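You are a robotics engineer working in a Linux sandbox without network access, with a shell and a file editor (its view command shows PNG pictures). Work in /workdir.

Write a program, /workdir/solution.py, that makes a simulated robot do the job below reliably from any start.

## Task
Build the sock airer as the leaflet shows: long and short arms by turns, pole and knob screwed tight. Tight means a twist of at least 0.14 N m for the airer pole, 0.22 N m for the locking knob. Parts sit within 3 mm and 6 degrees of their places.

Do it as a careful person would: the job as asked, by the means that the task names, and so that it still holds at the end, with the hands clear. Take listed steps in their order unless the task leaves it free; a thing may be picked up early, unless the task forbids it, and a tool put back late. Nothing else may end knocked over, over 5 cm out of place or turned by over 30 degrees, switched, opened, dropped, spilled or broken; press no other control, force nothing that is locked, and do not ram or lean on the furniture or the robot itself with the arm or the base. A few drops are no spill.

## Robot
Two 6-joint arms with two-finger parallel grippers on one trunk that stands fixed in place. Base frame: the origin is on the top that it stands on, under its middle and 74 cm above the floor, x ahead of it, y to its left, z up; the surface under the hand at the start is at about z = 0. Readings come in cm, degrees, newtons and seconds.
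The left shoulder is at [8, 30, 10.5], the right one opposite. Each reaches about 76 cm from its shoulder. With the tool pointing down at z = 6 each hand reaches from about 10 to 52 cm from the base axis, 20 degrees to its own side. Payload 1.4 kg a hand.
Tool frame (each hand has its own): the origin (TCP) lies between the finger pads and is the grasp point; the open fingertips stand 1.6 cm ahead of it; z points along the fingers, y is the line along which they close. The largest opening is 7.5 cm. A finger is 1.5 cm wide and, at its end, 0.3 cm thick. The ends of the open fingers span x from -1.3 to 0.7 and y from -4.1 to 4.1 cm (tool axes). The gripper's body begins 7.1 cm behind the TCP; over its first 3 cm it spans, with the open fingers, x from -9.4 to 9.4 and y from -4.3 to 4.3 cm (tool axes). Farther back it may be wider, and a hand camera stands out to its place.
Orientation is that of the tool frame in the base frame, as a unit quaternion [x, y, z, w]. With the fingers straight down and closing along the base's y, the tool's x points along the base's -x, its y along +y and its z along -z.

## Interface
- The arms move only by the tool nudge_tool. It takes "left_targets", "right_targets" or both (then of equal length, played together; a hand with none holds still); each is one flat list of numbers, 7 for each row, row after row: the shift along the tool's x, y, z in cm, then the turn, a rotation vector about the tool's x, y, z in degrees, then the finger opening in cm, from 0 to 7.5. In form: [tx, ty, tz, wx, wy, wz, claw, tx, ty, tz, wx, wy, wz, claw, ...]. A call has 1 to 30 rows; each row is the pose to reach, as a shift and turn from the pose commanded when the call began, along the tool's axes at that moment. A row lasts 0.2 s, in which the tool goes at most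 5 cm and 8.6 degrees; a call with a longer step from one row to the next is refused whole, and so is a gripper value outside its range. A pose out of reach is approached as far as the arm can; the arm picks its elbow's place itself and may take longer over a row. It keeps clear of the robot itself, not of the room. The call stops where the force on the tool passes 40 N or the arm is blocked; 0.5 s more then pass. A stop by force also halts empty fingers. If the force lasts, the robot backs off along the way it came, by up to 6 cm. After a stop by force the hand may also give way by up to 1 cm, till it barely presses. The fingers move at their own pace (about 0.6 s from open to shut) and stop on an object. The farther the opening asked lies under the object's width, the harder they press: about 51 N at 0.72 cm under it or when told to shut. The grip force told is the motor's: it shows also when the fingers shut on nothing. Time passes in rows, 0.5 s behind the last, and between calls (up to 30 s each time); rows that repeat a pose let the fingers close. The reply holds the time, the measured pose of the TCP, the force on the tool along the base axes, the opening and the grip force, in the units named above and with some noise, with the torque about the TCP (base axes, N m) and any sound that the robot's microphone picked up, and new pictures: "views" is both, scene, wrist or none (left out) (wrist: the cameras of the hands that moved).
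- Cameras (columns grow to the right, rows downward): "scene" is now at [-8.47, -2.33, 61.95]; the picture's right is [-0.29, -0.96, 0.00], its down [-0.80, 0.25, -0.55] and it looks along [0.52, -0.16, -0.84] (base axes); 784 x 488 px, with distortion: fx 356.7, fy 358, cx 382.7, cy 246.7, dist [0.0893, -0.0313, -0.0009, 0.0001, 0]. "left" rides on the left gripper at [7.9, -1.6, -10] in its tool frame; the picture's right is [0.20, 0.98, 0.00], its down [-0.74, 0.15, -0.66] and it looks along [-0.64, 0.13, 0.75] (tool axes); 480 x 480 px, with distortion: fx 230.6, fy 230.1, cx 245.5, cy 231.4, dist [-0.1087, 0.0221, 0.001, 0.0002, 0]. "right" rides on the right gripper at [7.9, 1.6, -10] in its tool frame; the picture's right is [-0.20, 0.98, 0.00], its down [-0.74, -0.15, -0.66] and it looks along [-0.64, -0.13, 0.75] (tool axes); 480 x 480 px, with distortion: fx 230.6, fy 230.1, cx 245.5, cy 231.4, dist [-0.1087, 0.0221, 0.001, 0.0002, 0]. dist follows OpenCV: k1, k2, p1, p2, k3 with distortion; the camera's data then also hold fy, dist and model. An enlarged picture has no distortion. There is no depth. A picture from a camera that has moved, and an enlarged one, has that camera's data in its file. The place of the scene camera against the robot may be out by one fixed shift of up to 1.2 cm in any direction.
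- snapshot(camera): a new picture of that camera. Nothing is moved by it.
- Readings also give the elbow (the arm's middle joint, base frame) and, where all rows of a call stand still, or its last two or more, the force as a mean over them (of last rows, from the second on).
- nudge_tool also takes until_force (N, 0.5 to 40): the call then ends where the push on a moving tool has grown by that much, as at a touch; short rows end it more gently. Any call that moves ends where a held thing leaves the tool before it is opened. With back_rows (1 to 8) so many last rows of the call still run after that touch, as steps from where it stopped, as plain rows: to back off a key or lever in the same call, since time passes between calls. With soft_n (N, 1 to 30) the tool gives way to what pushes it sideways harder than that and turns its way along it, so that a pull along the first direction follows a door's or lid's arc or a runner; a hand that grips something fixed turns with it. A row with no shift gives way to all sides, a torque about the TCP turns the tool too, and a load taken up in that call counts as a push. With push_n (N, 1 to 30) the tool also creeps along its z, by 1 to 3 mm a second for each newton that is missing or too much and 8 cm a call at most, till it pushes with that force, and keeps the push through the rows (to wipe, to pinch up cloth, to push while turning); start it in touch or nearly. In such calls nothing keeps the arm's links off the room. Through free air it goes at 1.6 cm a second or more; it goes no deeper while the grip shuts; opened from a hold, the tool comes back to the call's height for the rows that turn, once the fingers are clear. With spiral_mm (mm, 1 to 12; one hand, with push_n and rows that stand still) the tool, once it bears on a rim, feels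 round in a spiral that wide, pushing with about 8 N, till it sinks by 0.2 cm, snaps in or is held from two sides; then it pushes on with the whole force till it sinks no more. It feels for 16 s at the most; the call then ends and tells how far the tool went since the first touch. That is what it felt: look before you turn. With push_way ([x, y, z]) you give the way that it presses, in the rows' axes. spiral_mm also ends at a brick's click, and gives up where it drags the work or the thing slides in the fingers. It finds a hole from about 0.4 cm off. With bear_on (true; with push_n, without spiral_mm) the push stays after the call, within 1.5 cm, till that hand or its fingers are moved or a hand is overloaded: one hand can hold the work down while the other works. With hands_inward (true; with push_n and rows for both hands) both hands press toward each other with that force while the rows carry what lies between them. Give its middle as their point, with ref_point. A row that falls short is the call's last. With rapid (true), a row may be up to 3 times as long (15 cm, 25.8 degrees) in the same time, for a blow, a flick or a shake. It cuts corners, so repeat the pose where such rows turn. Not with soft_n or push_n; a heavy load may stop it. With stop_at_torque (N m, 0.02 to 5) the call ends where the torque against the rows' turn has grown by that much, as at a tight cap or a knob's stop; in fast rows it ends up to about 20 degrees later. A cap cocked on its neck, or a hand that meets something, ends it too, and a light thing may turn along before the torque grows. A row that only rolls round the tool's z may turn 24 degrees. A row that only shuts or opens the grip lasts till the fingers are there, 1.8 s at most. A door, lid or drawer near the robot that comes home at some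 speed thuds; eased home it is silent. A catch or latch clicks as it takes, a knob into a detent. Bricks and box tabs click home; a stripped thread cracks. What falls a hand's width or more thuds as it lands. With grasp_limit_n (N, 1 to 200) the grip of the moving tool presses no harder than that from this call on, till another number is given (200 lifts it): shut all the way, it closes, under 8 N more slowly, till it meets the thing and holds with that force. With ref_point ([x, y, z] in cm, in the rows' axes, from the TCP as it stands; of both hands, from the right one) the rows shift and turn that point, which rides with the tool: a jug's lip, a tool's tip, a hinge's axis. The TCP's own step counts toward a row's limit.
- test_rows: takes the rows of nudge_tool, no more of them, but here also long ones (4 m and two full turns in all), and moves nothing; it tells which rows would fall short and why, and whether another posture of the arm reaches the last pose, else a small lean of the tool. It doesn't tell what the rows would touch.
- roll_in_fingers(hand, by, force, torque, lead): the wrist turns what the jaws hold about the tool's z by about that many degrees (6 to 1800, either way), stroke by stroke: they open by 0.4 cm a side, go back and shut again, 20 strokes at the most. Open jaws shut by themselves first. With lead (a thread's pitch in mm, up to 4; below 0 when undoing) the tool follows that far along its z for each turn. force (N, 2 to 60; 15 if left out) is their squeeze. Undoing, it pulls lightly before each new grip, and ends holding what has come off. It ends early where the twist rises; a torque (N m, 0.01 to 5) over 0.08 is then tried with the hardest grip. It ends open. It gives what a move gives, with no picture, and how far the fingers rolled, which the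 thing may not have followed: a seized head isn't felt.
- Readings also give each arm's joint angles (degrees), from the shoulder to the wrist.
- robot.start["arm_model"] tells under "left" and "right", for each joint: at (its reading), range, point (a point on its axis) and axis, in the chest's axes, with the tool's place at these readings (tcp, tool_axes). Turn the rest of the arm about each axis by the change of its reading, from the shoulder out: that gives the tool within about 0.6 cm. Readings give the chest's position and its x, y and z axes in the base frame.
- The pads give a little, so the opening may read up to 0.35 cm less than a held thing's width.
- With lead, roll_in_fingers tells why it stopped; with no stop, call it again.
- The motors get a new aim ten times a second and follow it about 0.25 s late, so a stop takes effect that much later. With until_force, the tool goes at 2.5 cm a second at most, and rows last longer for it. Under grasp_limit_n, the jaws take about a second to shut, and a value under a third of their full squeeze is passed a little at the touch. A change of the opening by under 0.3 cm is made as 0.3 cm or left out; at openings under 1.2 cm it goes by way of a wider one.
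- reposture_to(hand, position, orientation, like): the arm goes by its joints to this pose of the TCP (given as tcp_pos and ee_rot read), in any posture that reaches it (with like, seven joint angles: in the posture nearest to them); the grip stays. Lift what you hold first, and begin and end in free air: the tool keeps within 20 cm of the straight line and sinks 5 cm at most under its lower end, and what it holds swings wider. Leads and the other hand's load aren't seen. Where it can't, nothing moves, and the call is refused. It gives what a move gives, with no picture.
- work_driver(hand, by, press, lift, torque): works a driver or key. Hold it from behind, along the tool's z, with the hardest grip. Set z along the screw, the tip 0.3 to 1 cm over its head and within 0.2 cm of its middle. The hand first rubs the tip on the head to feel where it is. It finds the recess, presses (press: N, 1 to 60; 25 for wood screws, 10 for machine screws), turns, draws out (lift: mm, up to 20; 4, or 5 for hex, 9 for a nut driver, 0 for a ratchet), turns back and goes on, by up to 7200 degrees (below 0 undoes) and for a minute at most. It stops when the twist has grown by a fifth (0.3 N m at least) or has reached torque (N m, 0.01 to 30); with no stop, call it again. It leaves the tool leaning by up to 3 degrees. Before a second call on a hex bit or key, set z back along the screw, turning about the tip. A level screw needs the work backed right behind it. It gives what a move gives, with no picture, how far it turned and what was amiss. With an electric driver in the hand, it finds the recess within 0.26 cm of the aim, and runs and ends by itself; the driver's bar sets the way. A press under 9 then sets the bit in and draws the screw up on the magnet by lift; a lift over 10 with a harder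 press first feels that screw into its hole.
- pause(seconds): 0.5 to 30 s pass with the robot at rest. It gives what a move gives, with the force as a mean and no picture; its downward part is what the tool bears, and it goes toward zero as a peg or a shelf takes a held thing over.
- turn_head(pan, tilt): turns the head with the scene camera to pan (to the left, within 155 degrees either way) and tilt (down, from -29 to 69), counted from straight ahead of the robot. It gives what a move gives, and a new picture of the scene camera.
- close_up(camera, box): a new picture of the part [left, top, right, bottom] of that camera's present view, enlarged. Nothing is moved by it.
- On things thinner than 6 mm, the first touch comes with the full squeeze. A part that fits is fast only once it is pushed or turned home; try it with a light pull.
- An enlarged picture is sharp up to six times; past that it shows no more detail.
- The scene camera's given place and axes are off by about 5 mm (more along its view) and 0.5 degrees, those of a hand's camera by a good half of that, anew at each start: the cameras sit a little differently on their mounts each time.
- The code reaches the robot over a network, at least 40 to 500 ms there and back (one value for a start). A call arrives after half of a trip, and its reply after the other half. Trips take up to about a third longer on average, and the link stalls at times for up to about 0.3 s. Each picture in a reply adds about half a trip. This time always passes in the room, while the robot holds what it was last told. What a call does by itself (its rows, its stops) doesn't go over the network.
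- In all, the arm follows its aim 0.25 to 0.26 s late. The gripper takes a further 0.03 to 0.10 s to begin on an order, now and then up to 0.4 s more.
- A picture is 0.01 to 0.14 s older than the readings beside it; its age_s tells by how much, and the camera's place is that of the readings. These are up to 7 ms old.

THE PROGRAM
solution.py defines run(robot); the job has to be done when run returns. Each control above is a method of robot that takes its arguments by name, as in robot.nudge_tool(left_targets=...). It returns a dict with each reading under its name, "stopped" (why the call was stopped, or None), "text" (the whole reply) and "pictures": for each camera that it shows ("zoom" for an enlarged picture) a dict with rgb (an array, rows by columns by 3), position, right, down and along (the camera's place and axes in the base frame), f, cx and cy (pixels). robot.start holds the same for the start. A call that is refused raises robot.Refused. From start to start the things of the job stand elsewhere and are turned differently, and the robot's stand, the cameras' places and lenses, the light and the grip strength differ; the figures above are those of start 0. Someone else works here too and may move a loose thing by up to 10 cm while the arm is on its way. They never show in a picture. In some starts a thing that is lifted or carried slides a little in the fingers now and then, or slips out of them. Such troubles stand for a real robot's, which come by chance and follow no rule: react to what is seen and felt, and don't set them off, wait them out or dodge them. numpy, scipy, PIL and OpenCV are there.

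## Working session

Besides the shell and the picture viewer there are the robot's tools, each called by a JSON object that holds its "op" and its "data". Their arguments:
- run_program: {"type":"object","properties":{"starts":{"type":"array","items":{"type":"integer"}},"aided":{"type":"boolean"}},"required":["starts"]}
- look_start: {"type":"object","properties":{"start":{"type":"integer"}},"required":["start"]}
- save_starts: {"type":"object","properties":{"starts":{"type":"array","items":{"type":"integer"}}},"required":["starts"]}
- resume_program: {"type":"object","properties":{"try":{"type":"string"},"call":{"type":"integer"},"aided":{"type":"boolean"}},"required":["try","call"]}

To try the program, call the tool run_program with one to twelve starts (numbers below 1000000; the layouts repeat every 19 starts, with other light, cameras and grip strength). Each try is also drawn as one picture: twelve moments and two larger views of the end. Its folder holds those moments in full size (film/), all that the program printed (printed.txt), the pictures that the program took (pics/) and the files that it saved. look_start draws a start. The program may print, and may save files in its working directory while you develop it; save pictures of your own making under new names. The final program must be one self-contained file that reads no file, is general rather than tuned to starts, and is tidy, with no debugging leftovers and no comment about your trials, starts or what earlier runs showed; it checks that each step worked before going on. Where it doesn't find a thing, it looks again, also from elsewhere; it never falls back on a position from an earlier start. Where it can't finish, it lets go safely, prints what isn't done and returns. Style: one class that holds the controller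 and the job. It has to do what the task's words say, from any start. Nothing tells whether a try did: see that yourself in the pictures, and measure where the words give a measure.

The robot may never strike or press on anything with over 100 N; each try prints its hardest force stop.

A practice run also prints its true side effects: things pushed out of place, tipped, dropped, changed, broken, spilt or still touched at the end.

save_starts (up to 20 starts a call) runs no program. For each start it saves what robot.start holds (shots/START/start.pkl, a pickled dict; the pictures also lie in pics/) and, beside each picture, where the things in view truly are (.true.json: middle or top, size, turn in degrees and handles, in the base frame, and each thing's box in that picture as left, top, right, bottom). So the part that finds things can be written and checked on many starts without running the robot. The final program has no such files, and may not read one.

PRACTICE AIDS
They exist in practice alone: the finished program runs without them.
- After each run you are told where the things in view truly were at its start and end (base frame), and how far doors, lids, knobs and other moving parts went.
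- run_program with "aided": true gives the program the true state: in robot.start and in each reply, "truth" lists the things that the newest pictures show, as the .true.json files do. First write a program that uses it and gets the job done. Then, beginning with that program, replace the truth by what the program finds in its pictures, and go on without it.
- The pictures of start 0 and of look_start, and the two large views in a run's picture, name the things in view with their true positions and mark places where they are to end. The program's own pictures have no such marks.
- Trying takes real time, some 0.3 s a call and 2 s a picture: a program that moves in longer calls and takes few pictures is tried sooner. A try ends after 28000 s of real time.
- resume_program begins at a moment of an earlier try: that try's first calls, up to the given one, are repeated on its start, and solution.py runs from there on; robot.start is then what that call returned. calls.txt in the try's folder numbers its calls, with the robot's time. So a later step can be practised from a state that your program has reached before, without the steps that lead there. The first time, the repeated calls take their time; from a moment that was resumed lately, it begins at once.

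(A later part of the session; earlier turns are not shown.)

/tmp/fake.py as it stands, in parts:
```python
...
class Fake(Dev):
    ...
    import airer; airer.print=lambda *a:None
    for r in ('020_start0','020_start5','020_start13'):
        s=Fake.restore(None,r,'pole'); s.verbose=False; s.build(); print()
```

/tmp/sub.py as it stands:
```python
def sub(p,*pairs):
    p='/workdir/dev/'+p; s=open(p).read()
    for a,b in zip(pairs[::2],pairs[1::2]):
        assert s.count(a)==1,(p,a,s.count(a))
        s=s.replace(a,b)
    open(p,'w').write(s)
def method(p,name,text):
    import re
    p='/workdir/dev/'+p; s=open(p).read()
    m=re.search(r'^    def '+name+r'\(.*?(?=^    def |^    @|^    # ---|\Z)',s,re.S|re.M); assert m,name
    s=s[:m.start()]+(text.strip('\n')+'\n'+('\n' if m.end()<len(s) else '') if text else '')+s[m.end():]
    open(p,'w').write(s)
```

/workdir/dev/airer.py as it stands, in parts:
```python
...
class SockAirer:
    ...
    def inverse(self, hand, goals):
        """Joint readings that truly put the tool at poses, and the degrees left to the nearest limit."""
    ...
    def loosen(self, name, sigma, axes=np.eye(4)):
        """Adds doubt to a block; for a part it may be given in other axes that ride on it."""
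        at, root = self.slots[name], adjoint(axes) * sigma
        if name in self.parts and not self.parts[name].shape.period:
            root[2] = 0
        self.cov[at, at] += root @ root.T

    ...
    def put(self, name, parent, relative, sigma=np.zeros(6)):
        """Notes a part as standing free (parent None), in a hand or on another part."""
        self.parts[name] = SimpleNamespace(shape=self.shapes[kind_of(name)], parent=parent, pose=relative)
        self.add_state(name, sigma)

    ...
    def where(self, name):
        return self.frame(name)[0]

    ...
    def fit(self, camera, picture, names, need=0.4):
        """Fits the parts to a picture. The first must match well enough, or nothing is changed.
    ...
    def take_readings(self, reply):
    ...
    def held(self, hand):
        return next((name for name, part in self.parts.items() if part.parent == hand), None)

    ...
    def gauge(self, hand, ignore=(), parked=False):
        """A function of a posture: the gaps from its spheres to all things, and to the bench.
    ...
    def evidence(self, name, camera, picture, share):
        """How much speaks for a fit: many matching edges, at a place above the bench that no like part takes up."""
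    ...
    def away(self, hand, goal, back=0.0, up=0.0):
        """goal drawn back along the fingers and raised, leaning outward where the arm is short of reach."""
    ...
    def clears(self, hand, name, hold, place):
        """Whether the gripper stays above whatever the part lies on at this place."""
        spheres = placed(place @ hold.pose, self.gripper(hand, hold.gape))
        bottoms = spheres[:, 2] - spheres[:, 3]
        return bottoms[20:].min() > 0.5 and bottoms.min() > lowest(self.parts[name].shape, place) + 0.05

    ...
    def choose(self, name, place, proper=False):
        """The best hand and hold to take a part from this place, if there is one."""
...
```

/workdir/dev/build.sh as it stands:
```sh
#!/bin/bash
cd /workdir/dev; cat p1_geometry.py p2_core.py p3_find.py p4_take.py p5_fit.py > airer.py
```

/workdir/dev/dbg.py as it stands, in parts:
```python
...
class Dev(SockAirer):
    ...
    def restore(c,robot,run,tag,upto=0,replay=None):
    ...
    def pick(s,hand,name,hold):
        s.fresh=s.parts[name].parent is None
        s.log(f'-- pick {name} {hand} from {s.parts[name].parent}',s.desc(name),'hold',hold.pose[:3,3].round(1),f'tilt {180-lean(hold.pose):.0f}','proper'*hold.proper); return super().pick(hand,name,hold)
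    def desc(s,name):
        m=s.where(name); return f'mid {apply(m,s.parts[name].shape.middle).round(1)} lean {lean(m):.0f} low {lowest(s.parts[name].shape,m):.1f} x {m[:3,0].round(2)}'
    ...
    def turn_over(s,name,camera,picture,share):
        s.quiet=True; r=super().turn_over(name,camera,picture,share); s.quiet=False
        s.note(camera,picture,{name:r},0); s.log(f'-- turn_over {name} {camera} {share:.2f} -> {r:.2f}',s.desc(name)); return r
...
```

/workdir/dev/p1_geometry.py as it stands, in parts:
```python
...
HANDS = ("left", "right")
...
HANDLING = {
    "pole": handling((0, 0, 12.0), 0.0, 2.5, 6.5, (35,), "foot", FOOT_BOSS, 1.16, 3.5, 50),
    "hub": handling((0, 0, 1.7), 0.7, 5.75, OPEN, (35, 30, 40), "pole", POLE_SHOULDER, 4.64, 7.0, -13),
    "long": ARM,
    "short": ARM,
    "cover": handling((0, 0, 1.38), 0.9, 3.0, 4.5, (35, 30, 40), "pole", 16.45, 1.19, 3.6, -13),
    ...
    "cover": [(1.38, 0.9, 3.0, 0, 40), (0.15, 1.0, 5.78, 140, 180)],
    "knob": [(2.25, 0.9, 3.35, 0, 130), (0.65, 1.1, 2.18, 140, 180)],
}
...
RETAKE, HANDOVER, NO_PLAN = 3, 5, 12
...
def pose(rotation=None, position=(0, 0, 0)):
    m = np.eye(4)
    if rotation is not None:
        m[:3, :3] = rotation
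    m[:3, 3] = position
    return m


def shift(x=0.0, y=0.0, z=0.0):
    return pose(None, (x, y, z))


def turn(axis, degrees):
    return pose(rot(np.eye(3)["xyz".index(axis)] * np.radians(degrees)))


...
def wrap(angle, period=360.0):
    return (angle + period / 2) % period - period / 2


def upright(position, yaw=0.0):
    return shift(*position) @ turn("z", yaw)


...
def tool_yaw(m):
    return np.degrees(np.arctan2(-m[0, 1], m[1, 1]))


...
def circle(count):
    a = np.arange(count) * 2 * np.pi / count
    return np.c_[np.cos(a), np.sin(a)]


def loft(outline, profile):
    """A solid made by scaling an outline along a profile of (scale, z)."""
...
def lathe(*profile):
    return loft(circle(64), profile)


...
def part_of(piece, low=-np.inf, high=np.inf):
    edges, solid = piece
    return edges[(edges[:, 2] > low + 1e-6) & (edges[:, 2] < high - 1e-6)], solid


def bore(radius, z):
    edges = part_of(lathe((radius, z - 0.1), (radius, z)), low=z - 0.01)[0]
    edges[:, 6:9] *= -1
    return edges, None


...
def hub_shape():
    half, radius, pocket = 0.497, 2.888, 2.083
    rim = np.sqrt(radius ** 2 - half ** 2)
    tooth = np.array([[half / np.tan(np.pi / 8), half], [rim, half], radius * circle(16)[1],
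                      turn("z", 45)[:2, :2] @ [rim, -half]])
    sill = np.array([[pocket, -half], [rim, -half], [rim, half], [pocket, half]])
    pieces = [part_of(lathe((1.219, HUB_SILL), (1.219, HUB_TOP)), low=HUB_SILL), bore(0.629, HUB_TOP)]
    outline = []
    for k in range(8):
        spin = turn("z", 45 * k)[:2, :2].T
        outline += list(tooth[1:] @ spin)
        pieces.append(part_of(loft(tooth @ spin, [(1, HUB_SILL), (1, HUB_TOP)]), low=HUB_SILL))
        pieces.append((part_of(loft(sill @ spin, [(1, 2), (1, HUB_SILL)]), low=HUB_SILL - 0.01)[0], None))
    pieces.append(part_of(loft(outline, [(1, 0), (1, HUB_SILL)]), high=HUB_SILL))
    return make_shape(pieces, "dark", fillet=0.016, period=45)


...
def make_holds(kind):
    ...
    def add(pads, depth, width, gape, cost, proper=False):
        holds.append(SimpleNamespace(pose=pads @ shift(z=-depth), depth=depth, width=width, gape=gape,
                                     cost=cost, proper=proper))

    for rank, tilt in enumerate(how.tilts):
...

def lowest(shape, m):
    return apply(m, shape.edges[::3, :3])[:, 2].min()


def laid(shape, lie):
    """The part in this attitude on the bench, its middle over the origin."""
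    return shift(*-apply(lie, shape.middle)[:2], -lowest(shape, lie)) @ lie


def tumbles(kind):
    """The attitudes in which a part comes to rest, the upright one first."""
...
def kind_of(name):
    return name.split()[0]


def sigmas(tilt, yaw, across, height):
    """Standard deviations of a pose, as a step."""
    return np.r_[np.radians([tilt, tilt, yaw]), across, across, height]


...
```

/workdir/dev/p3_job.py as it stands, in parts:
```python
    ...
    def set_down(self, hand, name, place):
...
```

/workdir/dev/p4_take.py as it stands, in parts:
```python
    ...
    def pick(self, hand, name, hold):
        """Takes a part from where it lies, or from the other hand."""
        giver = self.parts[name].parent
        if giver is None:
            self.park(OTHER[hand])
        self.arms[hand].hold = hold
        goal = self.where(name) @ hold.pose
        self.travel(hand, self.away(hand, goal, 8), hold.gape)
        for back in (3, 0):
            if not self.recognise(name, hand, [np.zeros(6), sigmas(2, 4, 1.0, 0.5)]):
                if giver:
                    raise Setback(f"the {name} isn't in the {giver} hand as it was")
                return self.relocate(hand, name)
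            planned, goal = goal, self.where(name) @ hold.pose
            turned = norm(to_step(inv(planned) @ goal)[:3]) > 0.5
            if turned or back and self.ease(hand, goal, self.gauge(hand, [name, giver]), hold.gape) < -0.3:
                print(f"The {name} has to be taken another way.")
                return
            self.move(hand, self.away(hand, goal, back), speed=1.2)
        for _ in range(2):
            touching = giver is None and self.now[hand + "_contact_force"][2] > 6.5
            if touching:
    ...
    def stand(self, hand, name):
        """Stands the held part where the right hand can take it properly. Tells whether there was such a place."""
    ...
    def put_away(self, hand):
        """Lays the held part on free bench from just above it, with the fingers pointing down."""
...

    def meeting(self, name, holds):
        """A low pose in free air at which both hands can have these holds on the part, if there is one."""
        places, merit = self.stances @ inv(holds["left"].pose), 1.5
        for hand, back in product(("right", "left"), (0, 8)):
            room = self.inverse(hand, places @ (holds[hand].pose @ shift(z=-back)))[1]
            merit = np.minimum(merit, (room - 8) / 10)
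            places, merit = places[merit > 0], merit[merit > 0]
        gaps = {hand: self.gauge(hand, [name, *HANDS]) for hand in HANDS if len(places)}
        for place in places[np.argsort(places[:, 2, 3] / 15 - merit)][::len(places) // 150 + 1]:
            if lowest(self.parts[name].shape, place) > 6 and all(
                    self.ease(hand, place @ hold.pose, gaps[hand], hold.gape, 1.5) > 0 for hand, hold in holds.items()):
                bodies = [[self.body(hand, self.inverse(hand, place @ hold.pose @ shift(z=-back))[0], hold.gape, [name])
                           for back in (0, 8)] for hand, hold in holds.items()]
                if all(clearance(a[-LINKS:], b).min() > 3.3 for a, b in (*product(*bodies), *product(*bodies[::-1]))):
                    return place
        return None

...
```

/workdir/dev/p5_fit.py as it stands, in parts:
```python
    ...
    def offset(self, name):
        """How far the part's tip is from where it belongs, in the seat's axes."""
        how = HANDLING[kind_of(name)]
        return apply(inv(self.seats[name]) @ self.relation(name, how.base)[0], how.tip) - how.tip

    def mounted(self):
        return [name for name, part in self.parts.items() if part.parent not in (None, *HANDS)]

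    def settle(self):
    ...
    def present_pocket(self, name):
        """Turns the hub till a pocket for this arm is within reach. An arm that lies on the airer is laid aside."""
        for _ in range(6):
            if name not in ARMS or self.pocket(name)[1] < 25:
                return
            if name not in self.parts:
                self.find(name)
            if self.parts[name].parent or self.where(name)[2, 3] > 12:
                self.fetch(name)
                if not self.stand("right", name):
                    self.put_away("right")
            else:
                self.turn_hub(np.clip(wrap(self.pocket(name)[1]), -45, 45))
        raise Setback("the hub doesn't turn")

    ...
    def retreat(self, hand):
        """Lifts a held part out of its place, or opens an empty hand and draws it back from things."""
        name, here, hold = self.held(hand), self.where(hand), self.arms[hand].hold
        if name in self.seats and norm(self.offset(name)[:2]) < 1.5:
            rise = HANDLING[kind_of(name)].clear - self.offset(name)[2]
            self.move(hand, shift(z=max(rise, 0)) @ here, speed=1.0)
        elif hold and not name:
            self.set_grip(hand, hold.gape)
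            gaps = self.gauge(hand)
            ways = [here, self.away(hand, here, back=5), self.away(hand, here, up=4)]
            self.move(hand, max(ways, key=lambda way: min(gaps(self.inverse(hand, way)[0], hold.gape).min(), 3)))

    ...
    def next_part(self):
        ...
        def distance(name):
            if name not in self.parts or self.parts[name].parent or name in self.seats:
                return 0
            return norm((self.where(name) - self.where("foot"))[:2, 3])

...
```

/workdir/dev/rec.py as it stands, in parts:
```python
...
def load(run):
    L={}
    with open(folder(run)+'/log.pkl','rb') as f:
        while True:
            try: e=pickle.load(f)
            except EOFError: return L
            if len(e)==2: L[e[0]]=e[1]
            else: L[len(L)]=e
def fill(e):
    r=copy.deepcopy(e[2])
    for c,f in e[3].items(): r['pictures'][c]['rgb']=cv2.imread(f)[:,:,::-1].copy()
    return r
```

View /tmp/m.png

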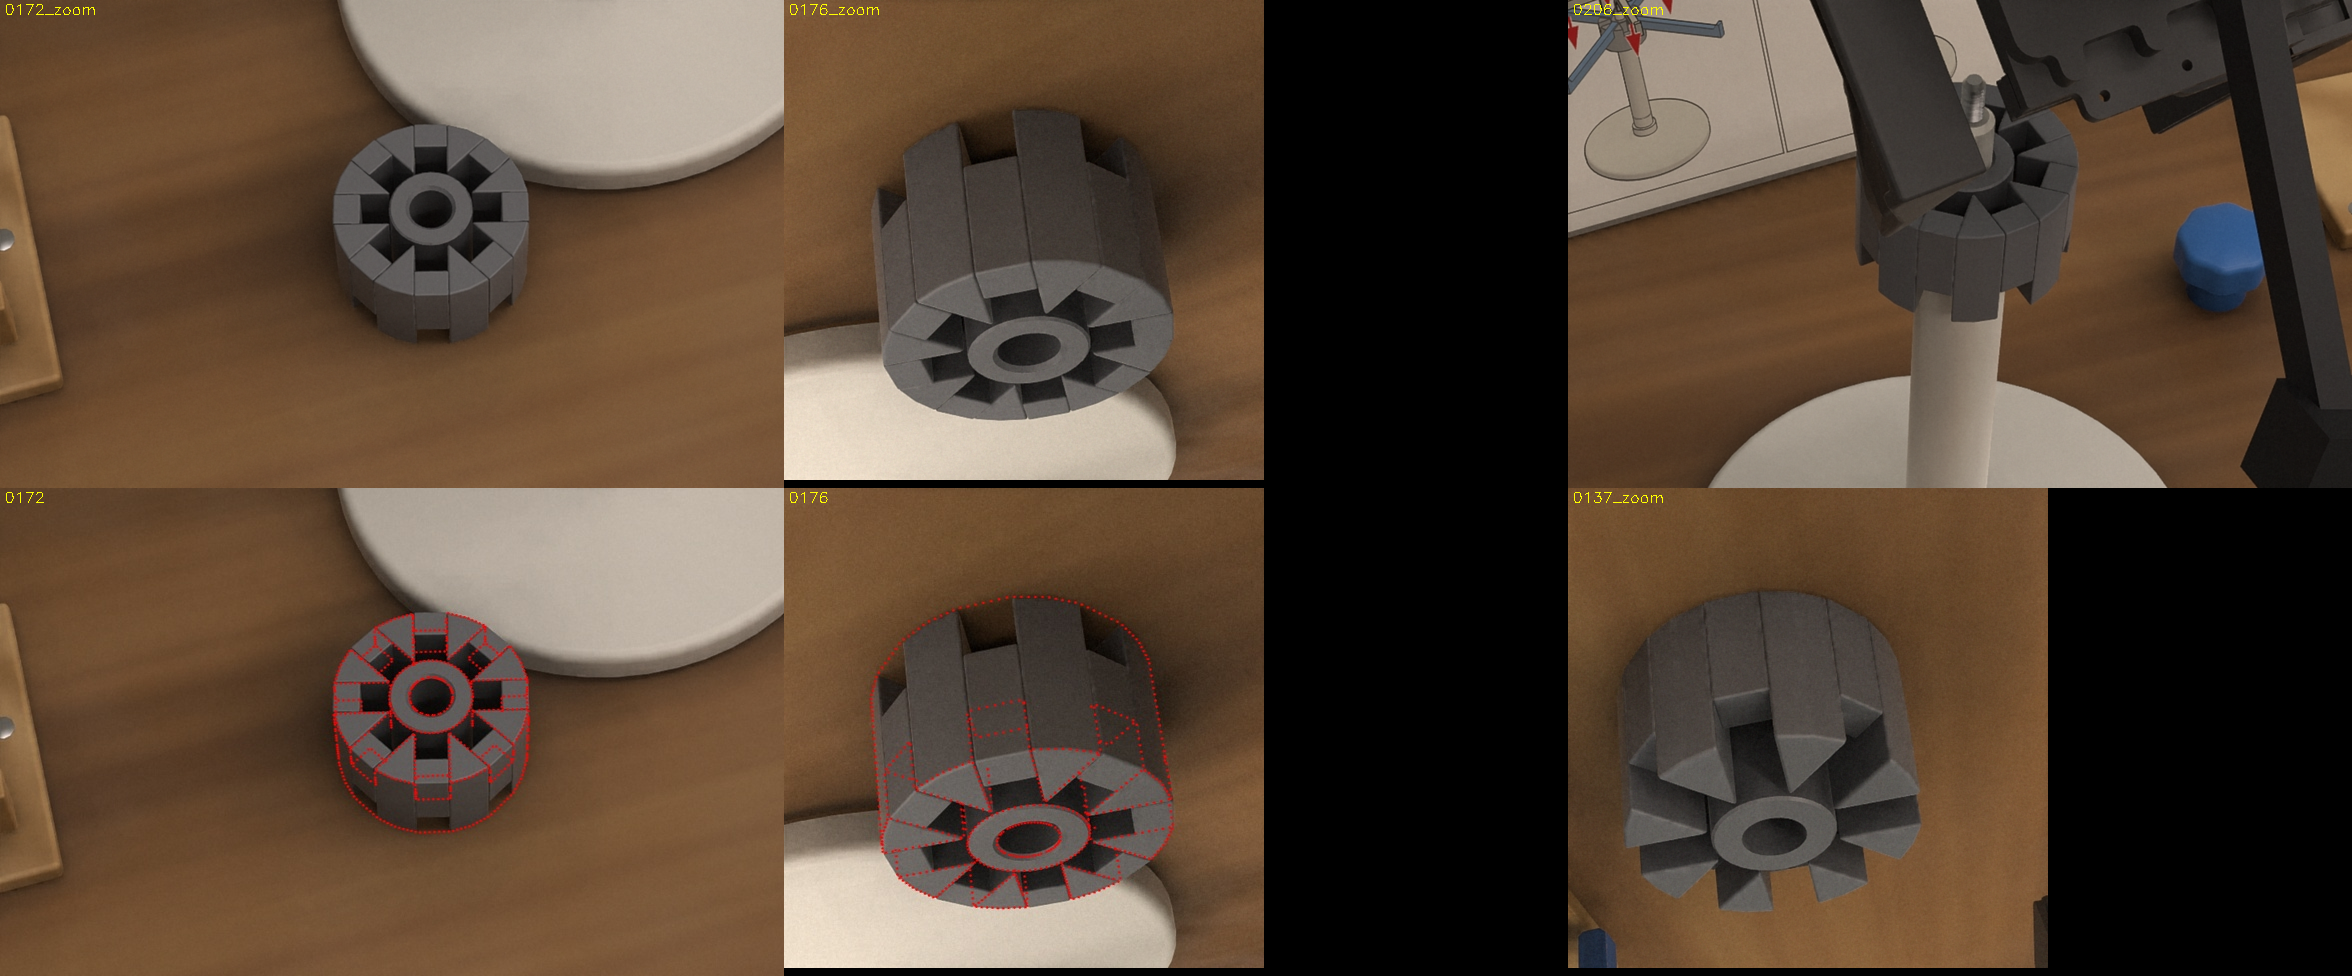

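```bash
cd /workdir/dev; python - <<'EOF'
import sys; sys.path.insert(0,'/tmp')
from sub import *
sub('p1_geometry.py','''def bore(radius, z):
    edges = part_of(lathe((radius, z - 0.1), (radius, z)), low=z - 0.01)[0]
    edges[:, 6:9] *= -1
    return edges, None
''','''def bore(radius, length):
    """The two mouths of a hole along z."""
    edges = lathe((radius, 0), (radius, length))[0]
    edges[:, [6, 7, 9, 10]] *= -1
    return edges[np.abs(edges[:, 5]) < 0.5], None


def underside(outline):
    return part_of(loft(outline, [(1, 0), (1, 1)]), high=0.01)[0], None
''','''    outline = []
    for k in range(8):
''','''    pieces.append(underside(1.219 * circle(64)))
    outline = []
    for k in range(8):
''','''    pieces.append(part_of(loft(outline,''','''        pieces += [underside(tooth @ spin), underside(sill @ spin)]
    pieces.append(part_of(loft(outline,''')
sub('p5_fit.py','''        if name in self.seats and norm(self.offset(name)[:2]) < 1.5:
''','''        if name in self.seats and HANDLING[kind_of(name)].base in self.parts and norm(self.offset(name)[:2]) < 1.5:
''','''        how = HANDLING[kind_of(name)]
        if name not in self.mounted():
            self.present_pocket''','''        how = HANDLING[kind_of(name)]
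        for hand in HANDS:
            if self.held(hand) not in (None, name):
                self.set_down(hand)
        if name not in self.mounted():
            self.present_pocket''','''                if not self.stand("right", name):
                    self.put_away("right")
''','''                self.set_down("right")
''','''            if name not in self.parts or self.parts[name].parent or name in self.seats:
                return 0
''','''            if name in self.parts and self.parts[name].parent:
                return -1
            if name not in self.parts or name in self.seats:
                return 0
''')
sub('p4_take.py','''    def meeting(self''','''    def set_down(self, hand):
        if not self.stand(hand, self.held(hand)):
            self.put_away(hand)

    def meeting(self''')
EOF
./build.sh; cat > /tmp/t4.py <<'EOF'
import sys; sys.path.insert(0,'/workdir/dev')
from dbg import *
Dev.out='/tmp/ov'
def at(run,tag,call):
    s=Dev.restore(None,run,tag); L=rec.load(run); pic=rec.fill(L[call])['pictures']['zoom']
    k=max(n for n in L if n<=call and L[n][0] in('nudge_tool','turn_head') and not isinstance(L[n][2],str)); s.take_readings(rec.fill(L[k])); s.robot.n=call
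    return s,pic
if __name__=='__main__':
  for cam,call in (('scene',172),('right',176)):
    s,pic=at('035_start172','hub',call); s.loosen('hub',sigmas(1,2,.3,.1))
    sh=s.fit(cam,pic,['hub']).get('hub',0); print(s.evidence('hub',cam,pic,sh)); r=s.turn_over('hub',cam,pic,sh); print(s.evidence('hub',cam,pic,r))
EOF
python /tmp/t4.py; cd ../runs;  grep -E "^(--|!!|==|PRINT|   TRUE)" 035_start173/dev.txt | awk '/INJECT drop knob/{f=1} f' | grep -v -E "None$" | cut -c1-150 | head -16; grep -E "^(--|!!|==|PRINT|   TRUE)" 035_start175/dev.txt | awk '/pick short 1/{f=1} f' | grep -v -E "None$" | cut -c1-150 | head -14
```

```text
!! INJECT drop knob mid [ 47.2 -30.5  20.2] lean 4 low 18.6 x [0.85 0.53 0.02]
PRINT Setback: injected drop.
== RECOVER injected drop
== checkpoint rec719 call 719 t=1105.8
-- turn_over knob scene 0.89 -> 0.89 mid [ 63.5 -59.    1.5] lean 180 low -0.0 x [-0.97  0.25 -0.  ]
-- identify knob scene: mid [ 63.5 -59.    1.5] lean 180 low -0.0 x [-0.97  0.25 -0.  ]
   TRUE locking knob [63.8, -58.4, 1.6] -150.0 180 [0.0, 3.1]
== checkpoint knob call 735 t=1115.5
-- make_room knob mid [ 63.5 -59.    1.5] lean 180 low -0.0 x [-0.97  0.25 -0.  ]
PRINT Setback: neither hand can take the knob.
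== RECOVER neither hand can take the knob
== checkpoint rec735 call 735 t=1115.5
-- turn_over knob scene 0.62 -> 0.62 mid [ 63.7 -59.1   1.5] lean 98 low -0.3 x [-0.14 -0.39 -0.91]
-- identify knob scene: mid [ 63.7 -59.1   1.5] lean 98 low -0.3 x [-0.14 -0.39 -0.91]
   TRUE locking knob [63.8, -58.4, 1.6] -150.0 180 [0.0, 3.1]
== checkpoint knob call 750 t=1133.0
-- pick short 1 right from None mid [ 27.7 -39.9   3. ] lean 0 low 1.1 x [ 1. -0. -0.] hold [ 4.5  0.  -0.1] tilt 30 proper
!! INJECT drop short 1 mid [ 38.4 -29.5  20.6] lean 4 low 18.4 x [0.97 0.24 0.07]
PRINT Setback: injected drop.
== RECOVER injected drop
== checkpoint rec412 call 412 t=666.1
-- turn_over long 3 scene 0.67 -> 0.88 mid [36.  13.6  2.7] lean 65 low 0.4 x [ 0.96 -0.09 -0.27]
-- identify long 3 scene: mid [36.  13.6  2.7] lean 65 low 0.4 x [ 0.96 -0.09 -0.27]
-- turn_over short 1 scene 0.97 -> 0.97 mid [ 42.4 -30.3   0.4] lean 90 low -0.0 x [ 0.95  0.31 -0.01]
-- identify short 1 scene: mid [ 42.4 -30.3   0.4] lean 90 low -0.0 x [ 0.95  0.31 -0.01]
   TRUE long airer arm [35.9, 13.4, 2.3] -5.0 67 [-0.7, 5.2]
   TRUE short airer arm [42.2, -30.6, 0.5] 18.0 90 [0.0, 0.9]
== checkpoint long 3 call 440 t=676.1
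-- pick long 3 left from None mid [36.  13.6  2.7] lean 65 low 0.4 x [ 0.96 -0.09 -0.27] hold [ 8.2  1.3 -0.6] tilt 90 
-- stand left long 3 FalseTraceback (most recent call last):
  File "/tmp/t4.py", line 11, in <module>
    sh=s.fit(cam,pic,['hub']).get('hub',0); print(s.evidence('hub',cam,pic,sh)); r=s.turn_over('hub',cam,pic,sh); print(s.evidence('hub',cam,pic,r))
       ~~~~~^^^^^^^^^^^^^^^^^
  File "/workdir/dev/airer.py", line 846, in fit
    self.lock_on(camera, picture, names, prior)
    ~~~~~~~~~~~~^^^^^^^^^^^^^^^^^^^^^^^^^^^^^^^
  File "/workdir/dev/airer.py", line 818, in lock_on
    shape = self.parts[name].shape
            ~~~~~~~~~~^^^^^^
KeyError: 'hub'
```

```bash
cd /workdir/dev; ls ../runs/035_start172/ck_*; sed -i "s/at('035_start172','hub',call); s.loosen('hub',sigmas(1,2,.3,.1))/at('035_start172','long 4',call); s.put('hub',None,upright((23.9,-10.1,0),-14.5),sigmas(1,2,.3,.1))/" /tmp/t4.py; python /tmp/t4.py; cd ../runs; grep -E "^(--|!!|==|PRINT|   TRUE)" 035_start175/dev.txt | awk '/stand left long 3/{f=1} f' | grep -v -E "None$|checkpoint [ls]" | cut -c1-150 | head -24
```

```text
../runs/035_start172/ck_end.pkl
../runs/035_start172/ck_hub.pkl
../runs/035_start172/ck_long4.pkl
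../runs/035_start172/ck_pole.pkl
../runs/035_start172/ck_rec147.pkl
../runs/035_start172/ck_rec239.pkl
../runs/035_start172/ck_rec329.pkl
[172] fit scene x6.0 hub:0.70 sur 0.4
210.83158470062372
[172] fit scene x6.0 hub:0.88 sur 0.0
-- turn_over hub scene 0.70 -> 0.88 mid [ 23.9 -10.1   1.6] lean 180 low 0.1 x [-0.97  0.26  0.  ]
321.0135986533255
[176] fit right x4.1 hub:0.74 sur 1.5
227.4601504810496
[176] fit right x4.1 hub:0.84 sur 0.0
-- turn_over hub right 0.74 -> 0.84 mid [ 23.9 -10.1   1.7] lean 180 low 0.1 x [-0.96  0.27 -0.  ]
324.08435830862993
-- stand left long 3 False
-- pick long 3 right from left mid [39.5  8.6  9.9] lean 23 low 6.6 x [0.94 0.27 0.2 ] hold [ 4.5  0.  -0.1] tilt 30 proper
PRINT The long 3 has to be taken another way.
-- stand left long 3 False
-- pick long 3 right from left mid [47.4 16.5 12.9] lean 37 low 7.3 x [0.62 0.51 0.6 ] hold [ 4.5  0.  -0.1] tilt 30 proper
PRINT The long 3 is fitted.
-- pick short 1 right from None mid [ 42.3 -30.3   0.4] lean 90 low -0.0 x [ 0.95  0.31 -0.01] hold [ 9.   1.3 -0.6] tilt 90 
-- stand right short 1 False
-- pick short 1 left from right mid [12.6 -4.4 23.7] lean 49 low 21.8 x [-0.92 -0.25 -0.31] hold [ 4.5  0.  -0.1] tilt 30 proper
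PRINT Setback: the left arm was stopped in row 29 (left hand): the held thing left the tool; the commanded pose is now the measured one.
== RECOVER the left arm was stopped in row 29 (left hand): the held thing left the tool; the commanded pose is now the measured one
== checkpoint rec548 call 548 t=932.0
-- turn_over short 1 scene 0.91 -> 0.91 mid [ 15.6 -21.5   0.4] lean 90 low -0.0 x [ 0.85  0.53 -0.  ]
-- identify short 1 scene: mid [ 15.6 -21.5   0.4] lean 90 low -0.0 x [ 0.85  0.53 -0.  ]
   TRUE short airer arm [15.4, -21.9, 0.5] 32.0 90 [0.0, 0.9]
-- make_room short 1 mid [ 15.6 -21.5   0.4] lean 90 low -0.0 x [ 0.85  0.53 -0.  ]
PRINT Setback: neither hand can take the short 1.
== RECOVER neither hand can take the short 1
== checkpoint rec569 call 569 t=942.3
-- turn_over short 1 scene 0.68 -> 0.94 mid [ 15.9 -21.6  -0. ] lean 89 low -0.6 x [0.84 0.54 0.02]
-- identify short 1 scene: mid [ 15.9 -21.6  -0. ] lean 89 low -0.6 x [0.84 0.54 0.02]
   TRUE short airer arm [15.4, -21.9, 0.5] 32.0 90 [0.0, 0.9]
-- make_room short 1 mid [ 15.9 -21.6  -0. ] lean 89 low -0.6 x [0.84 0.54 0.02]
PRINT Setback: neither hand can take the short 1.
```

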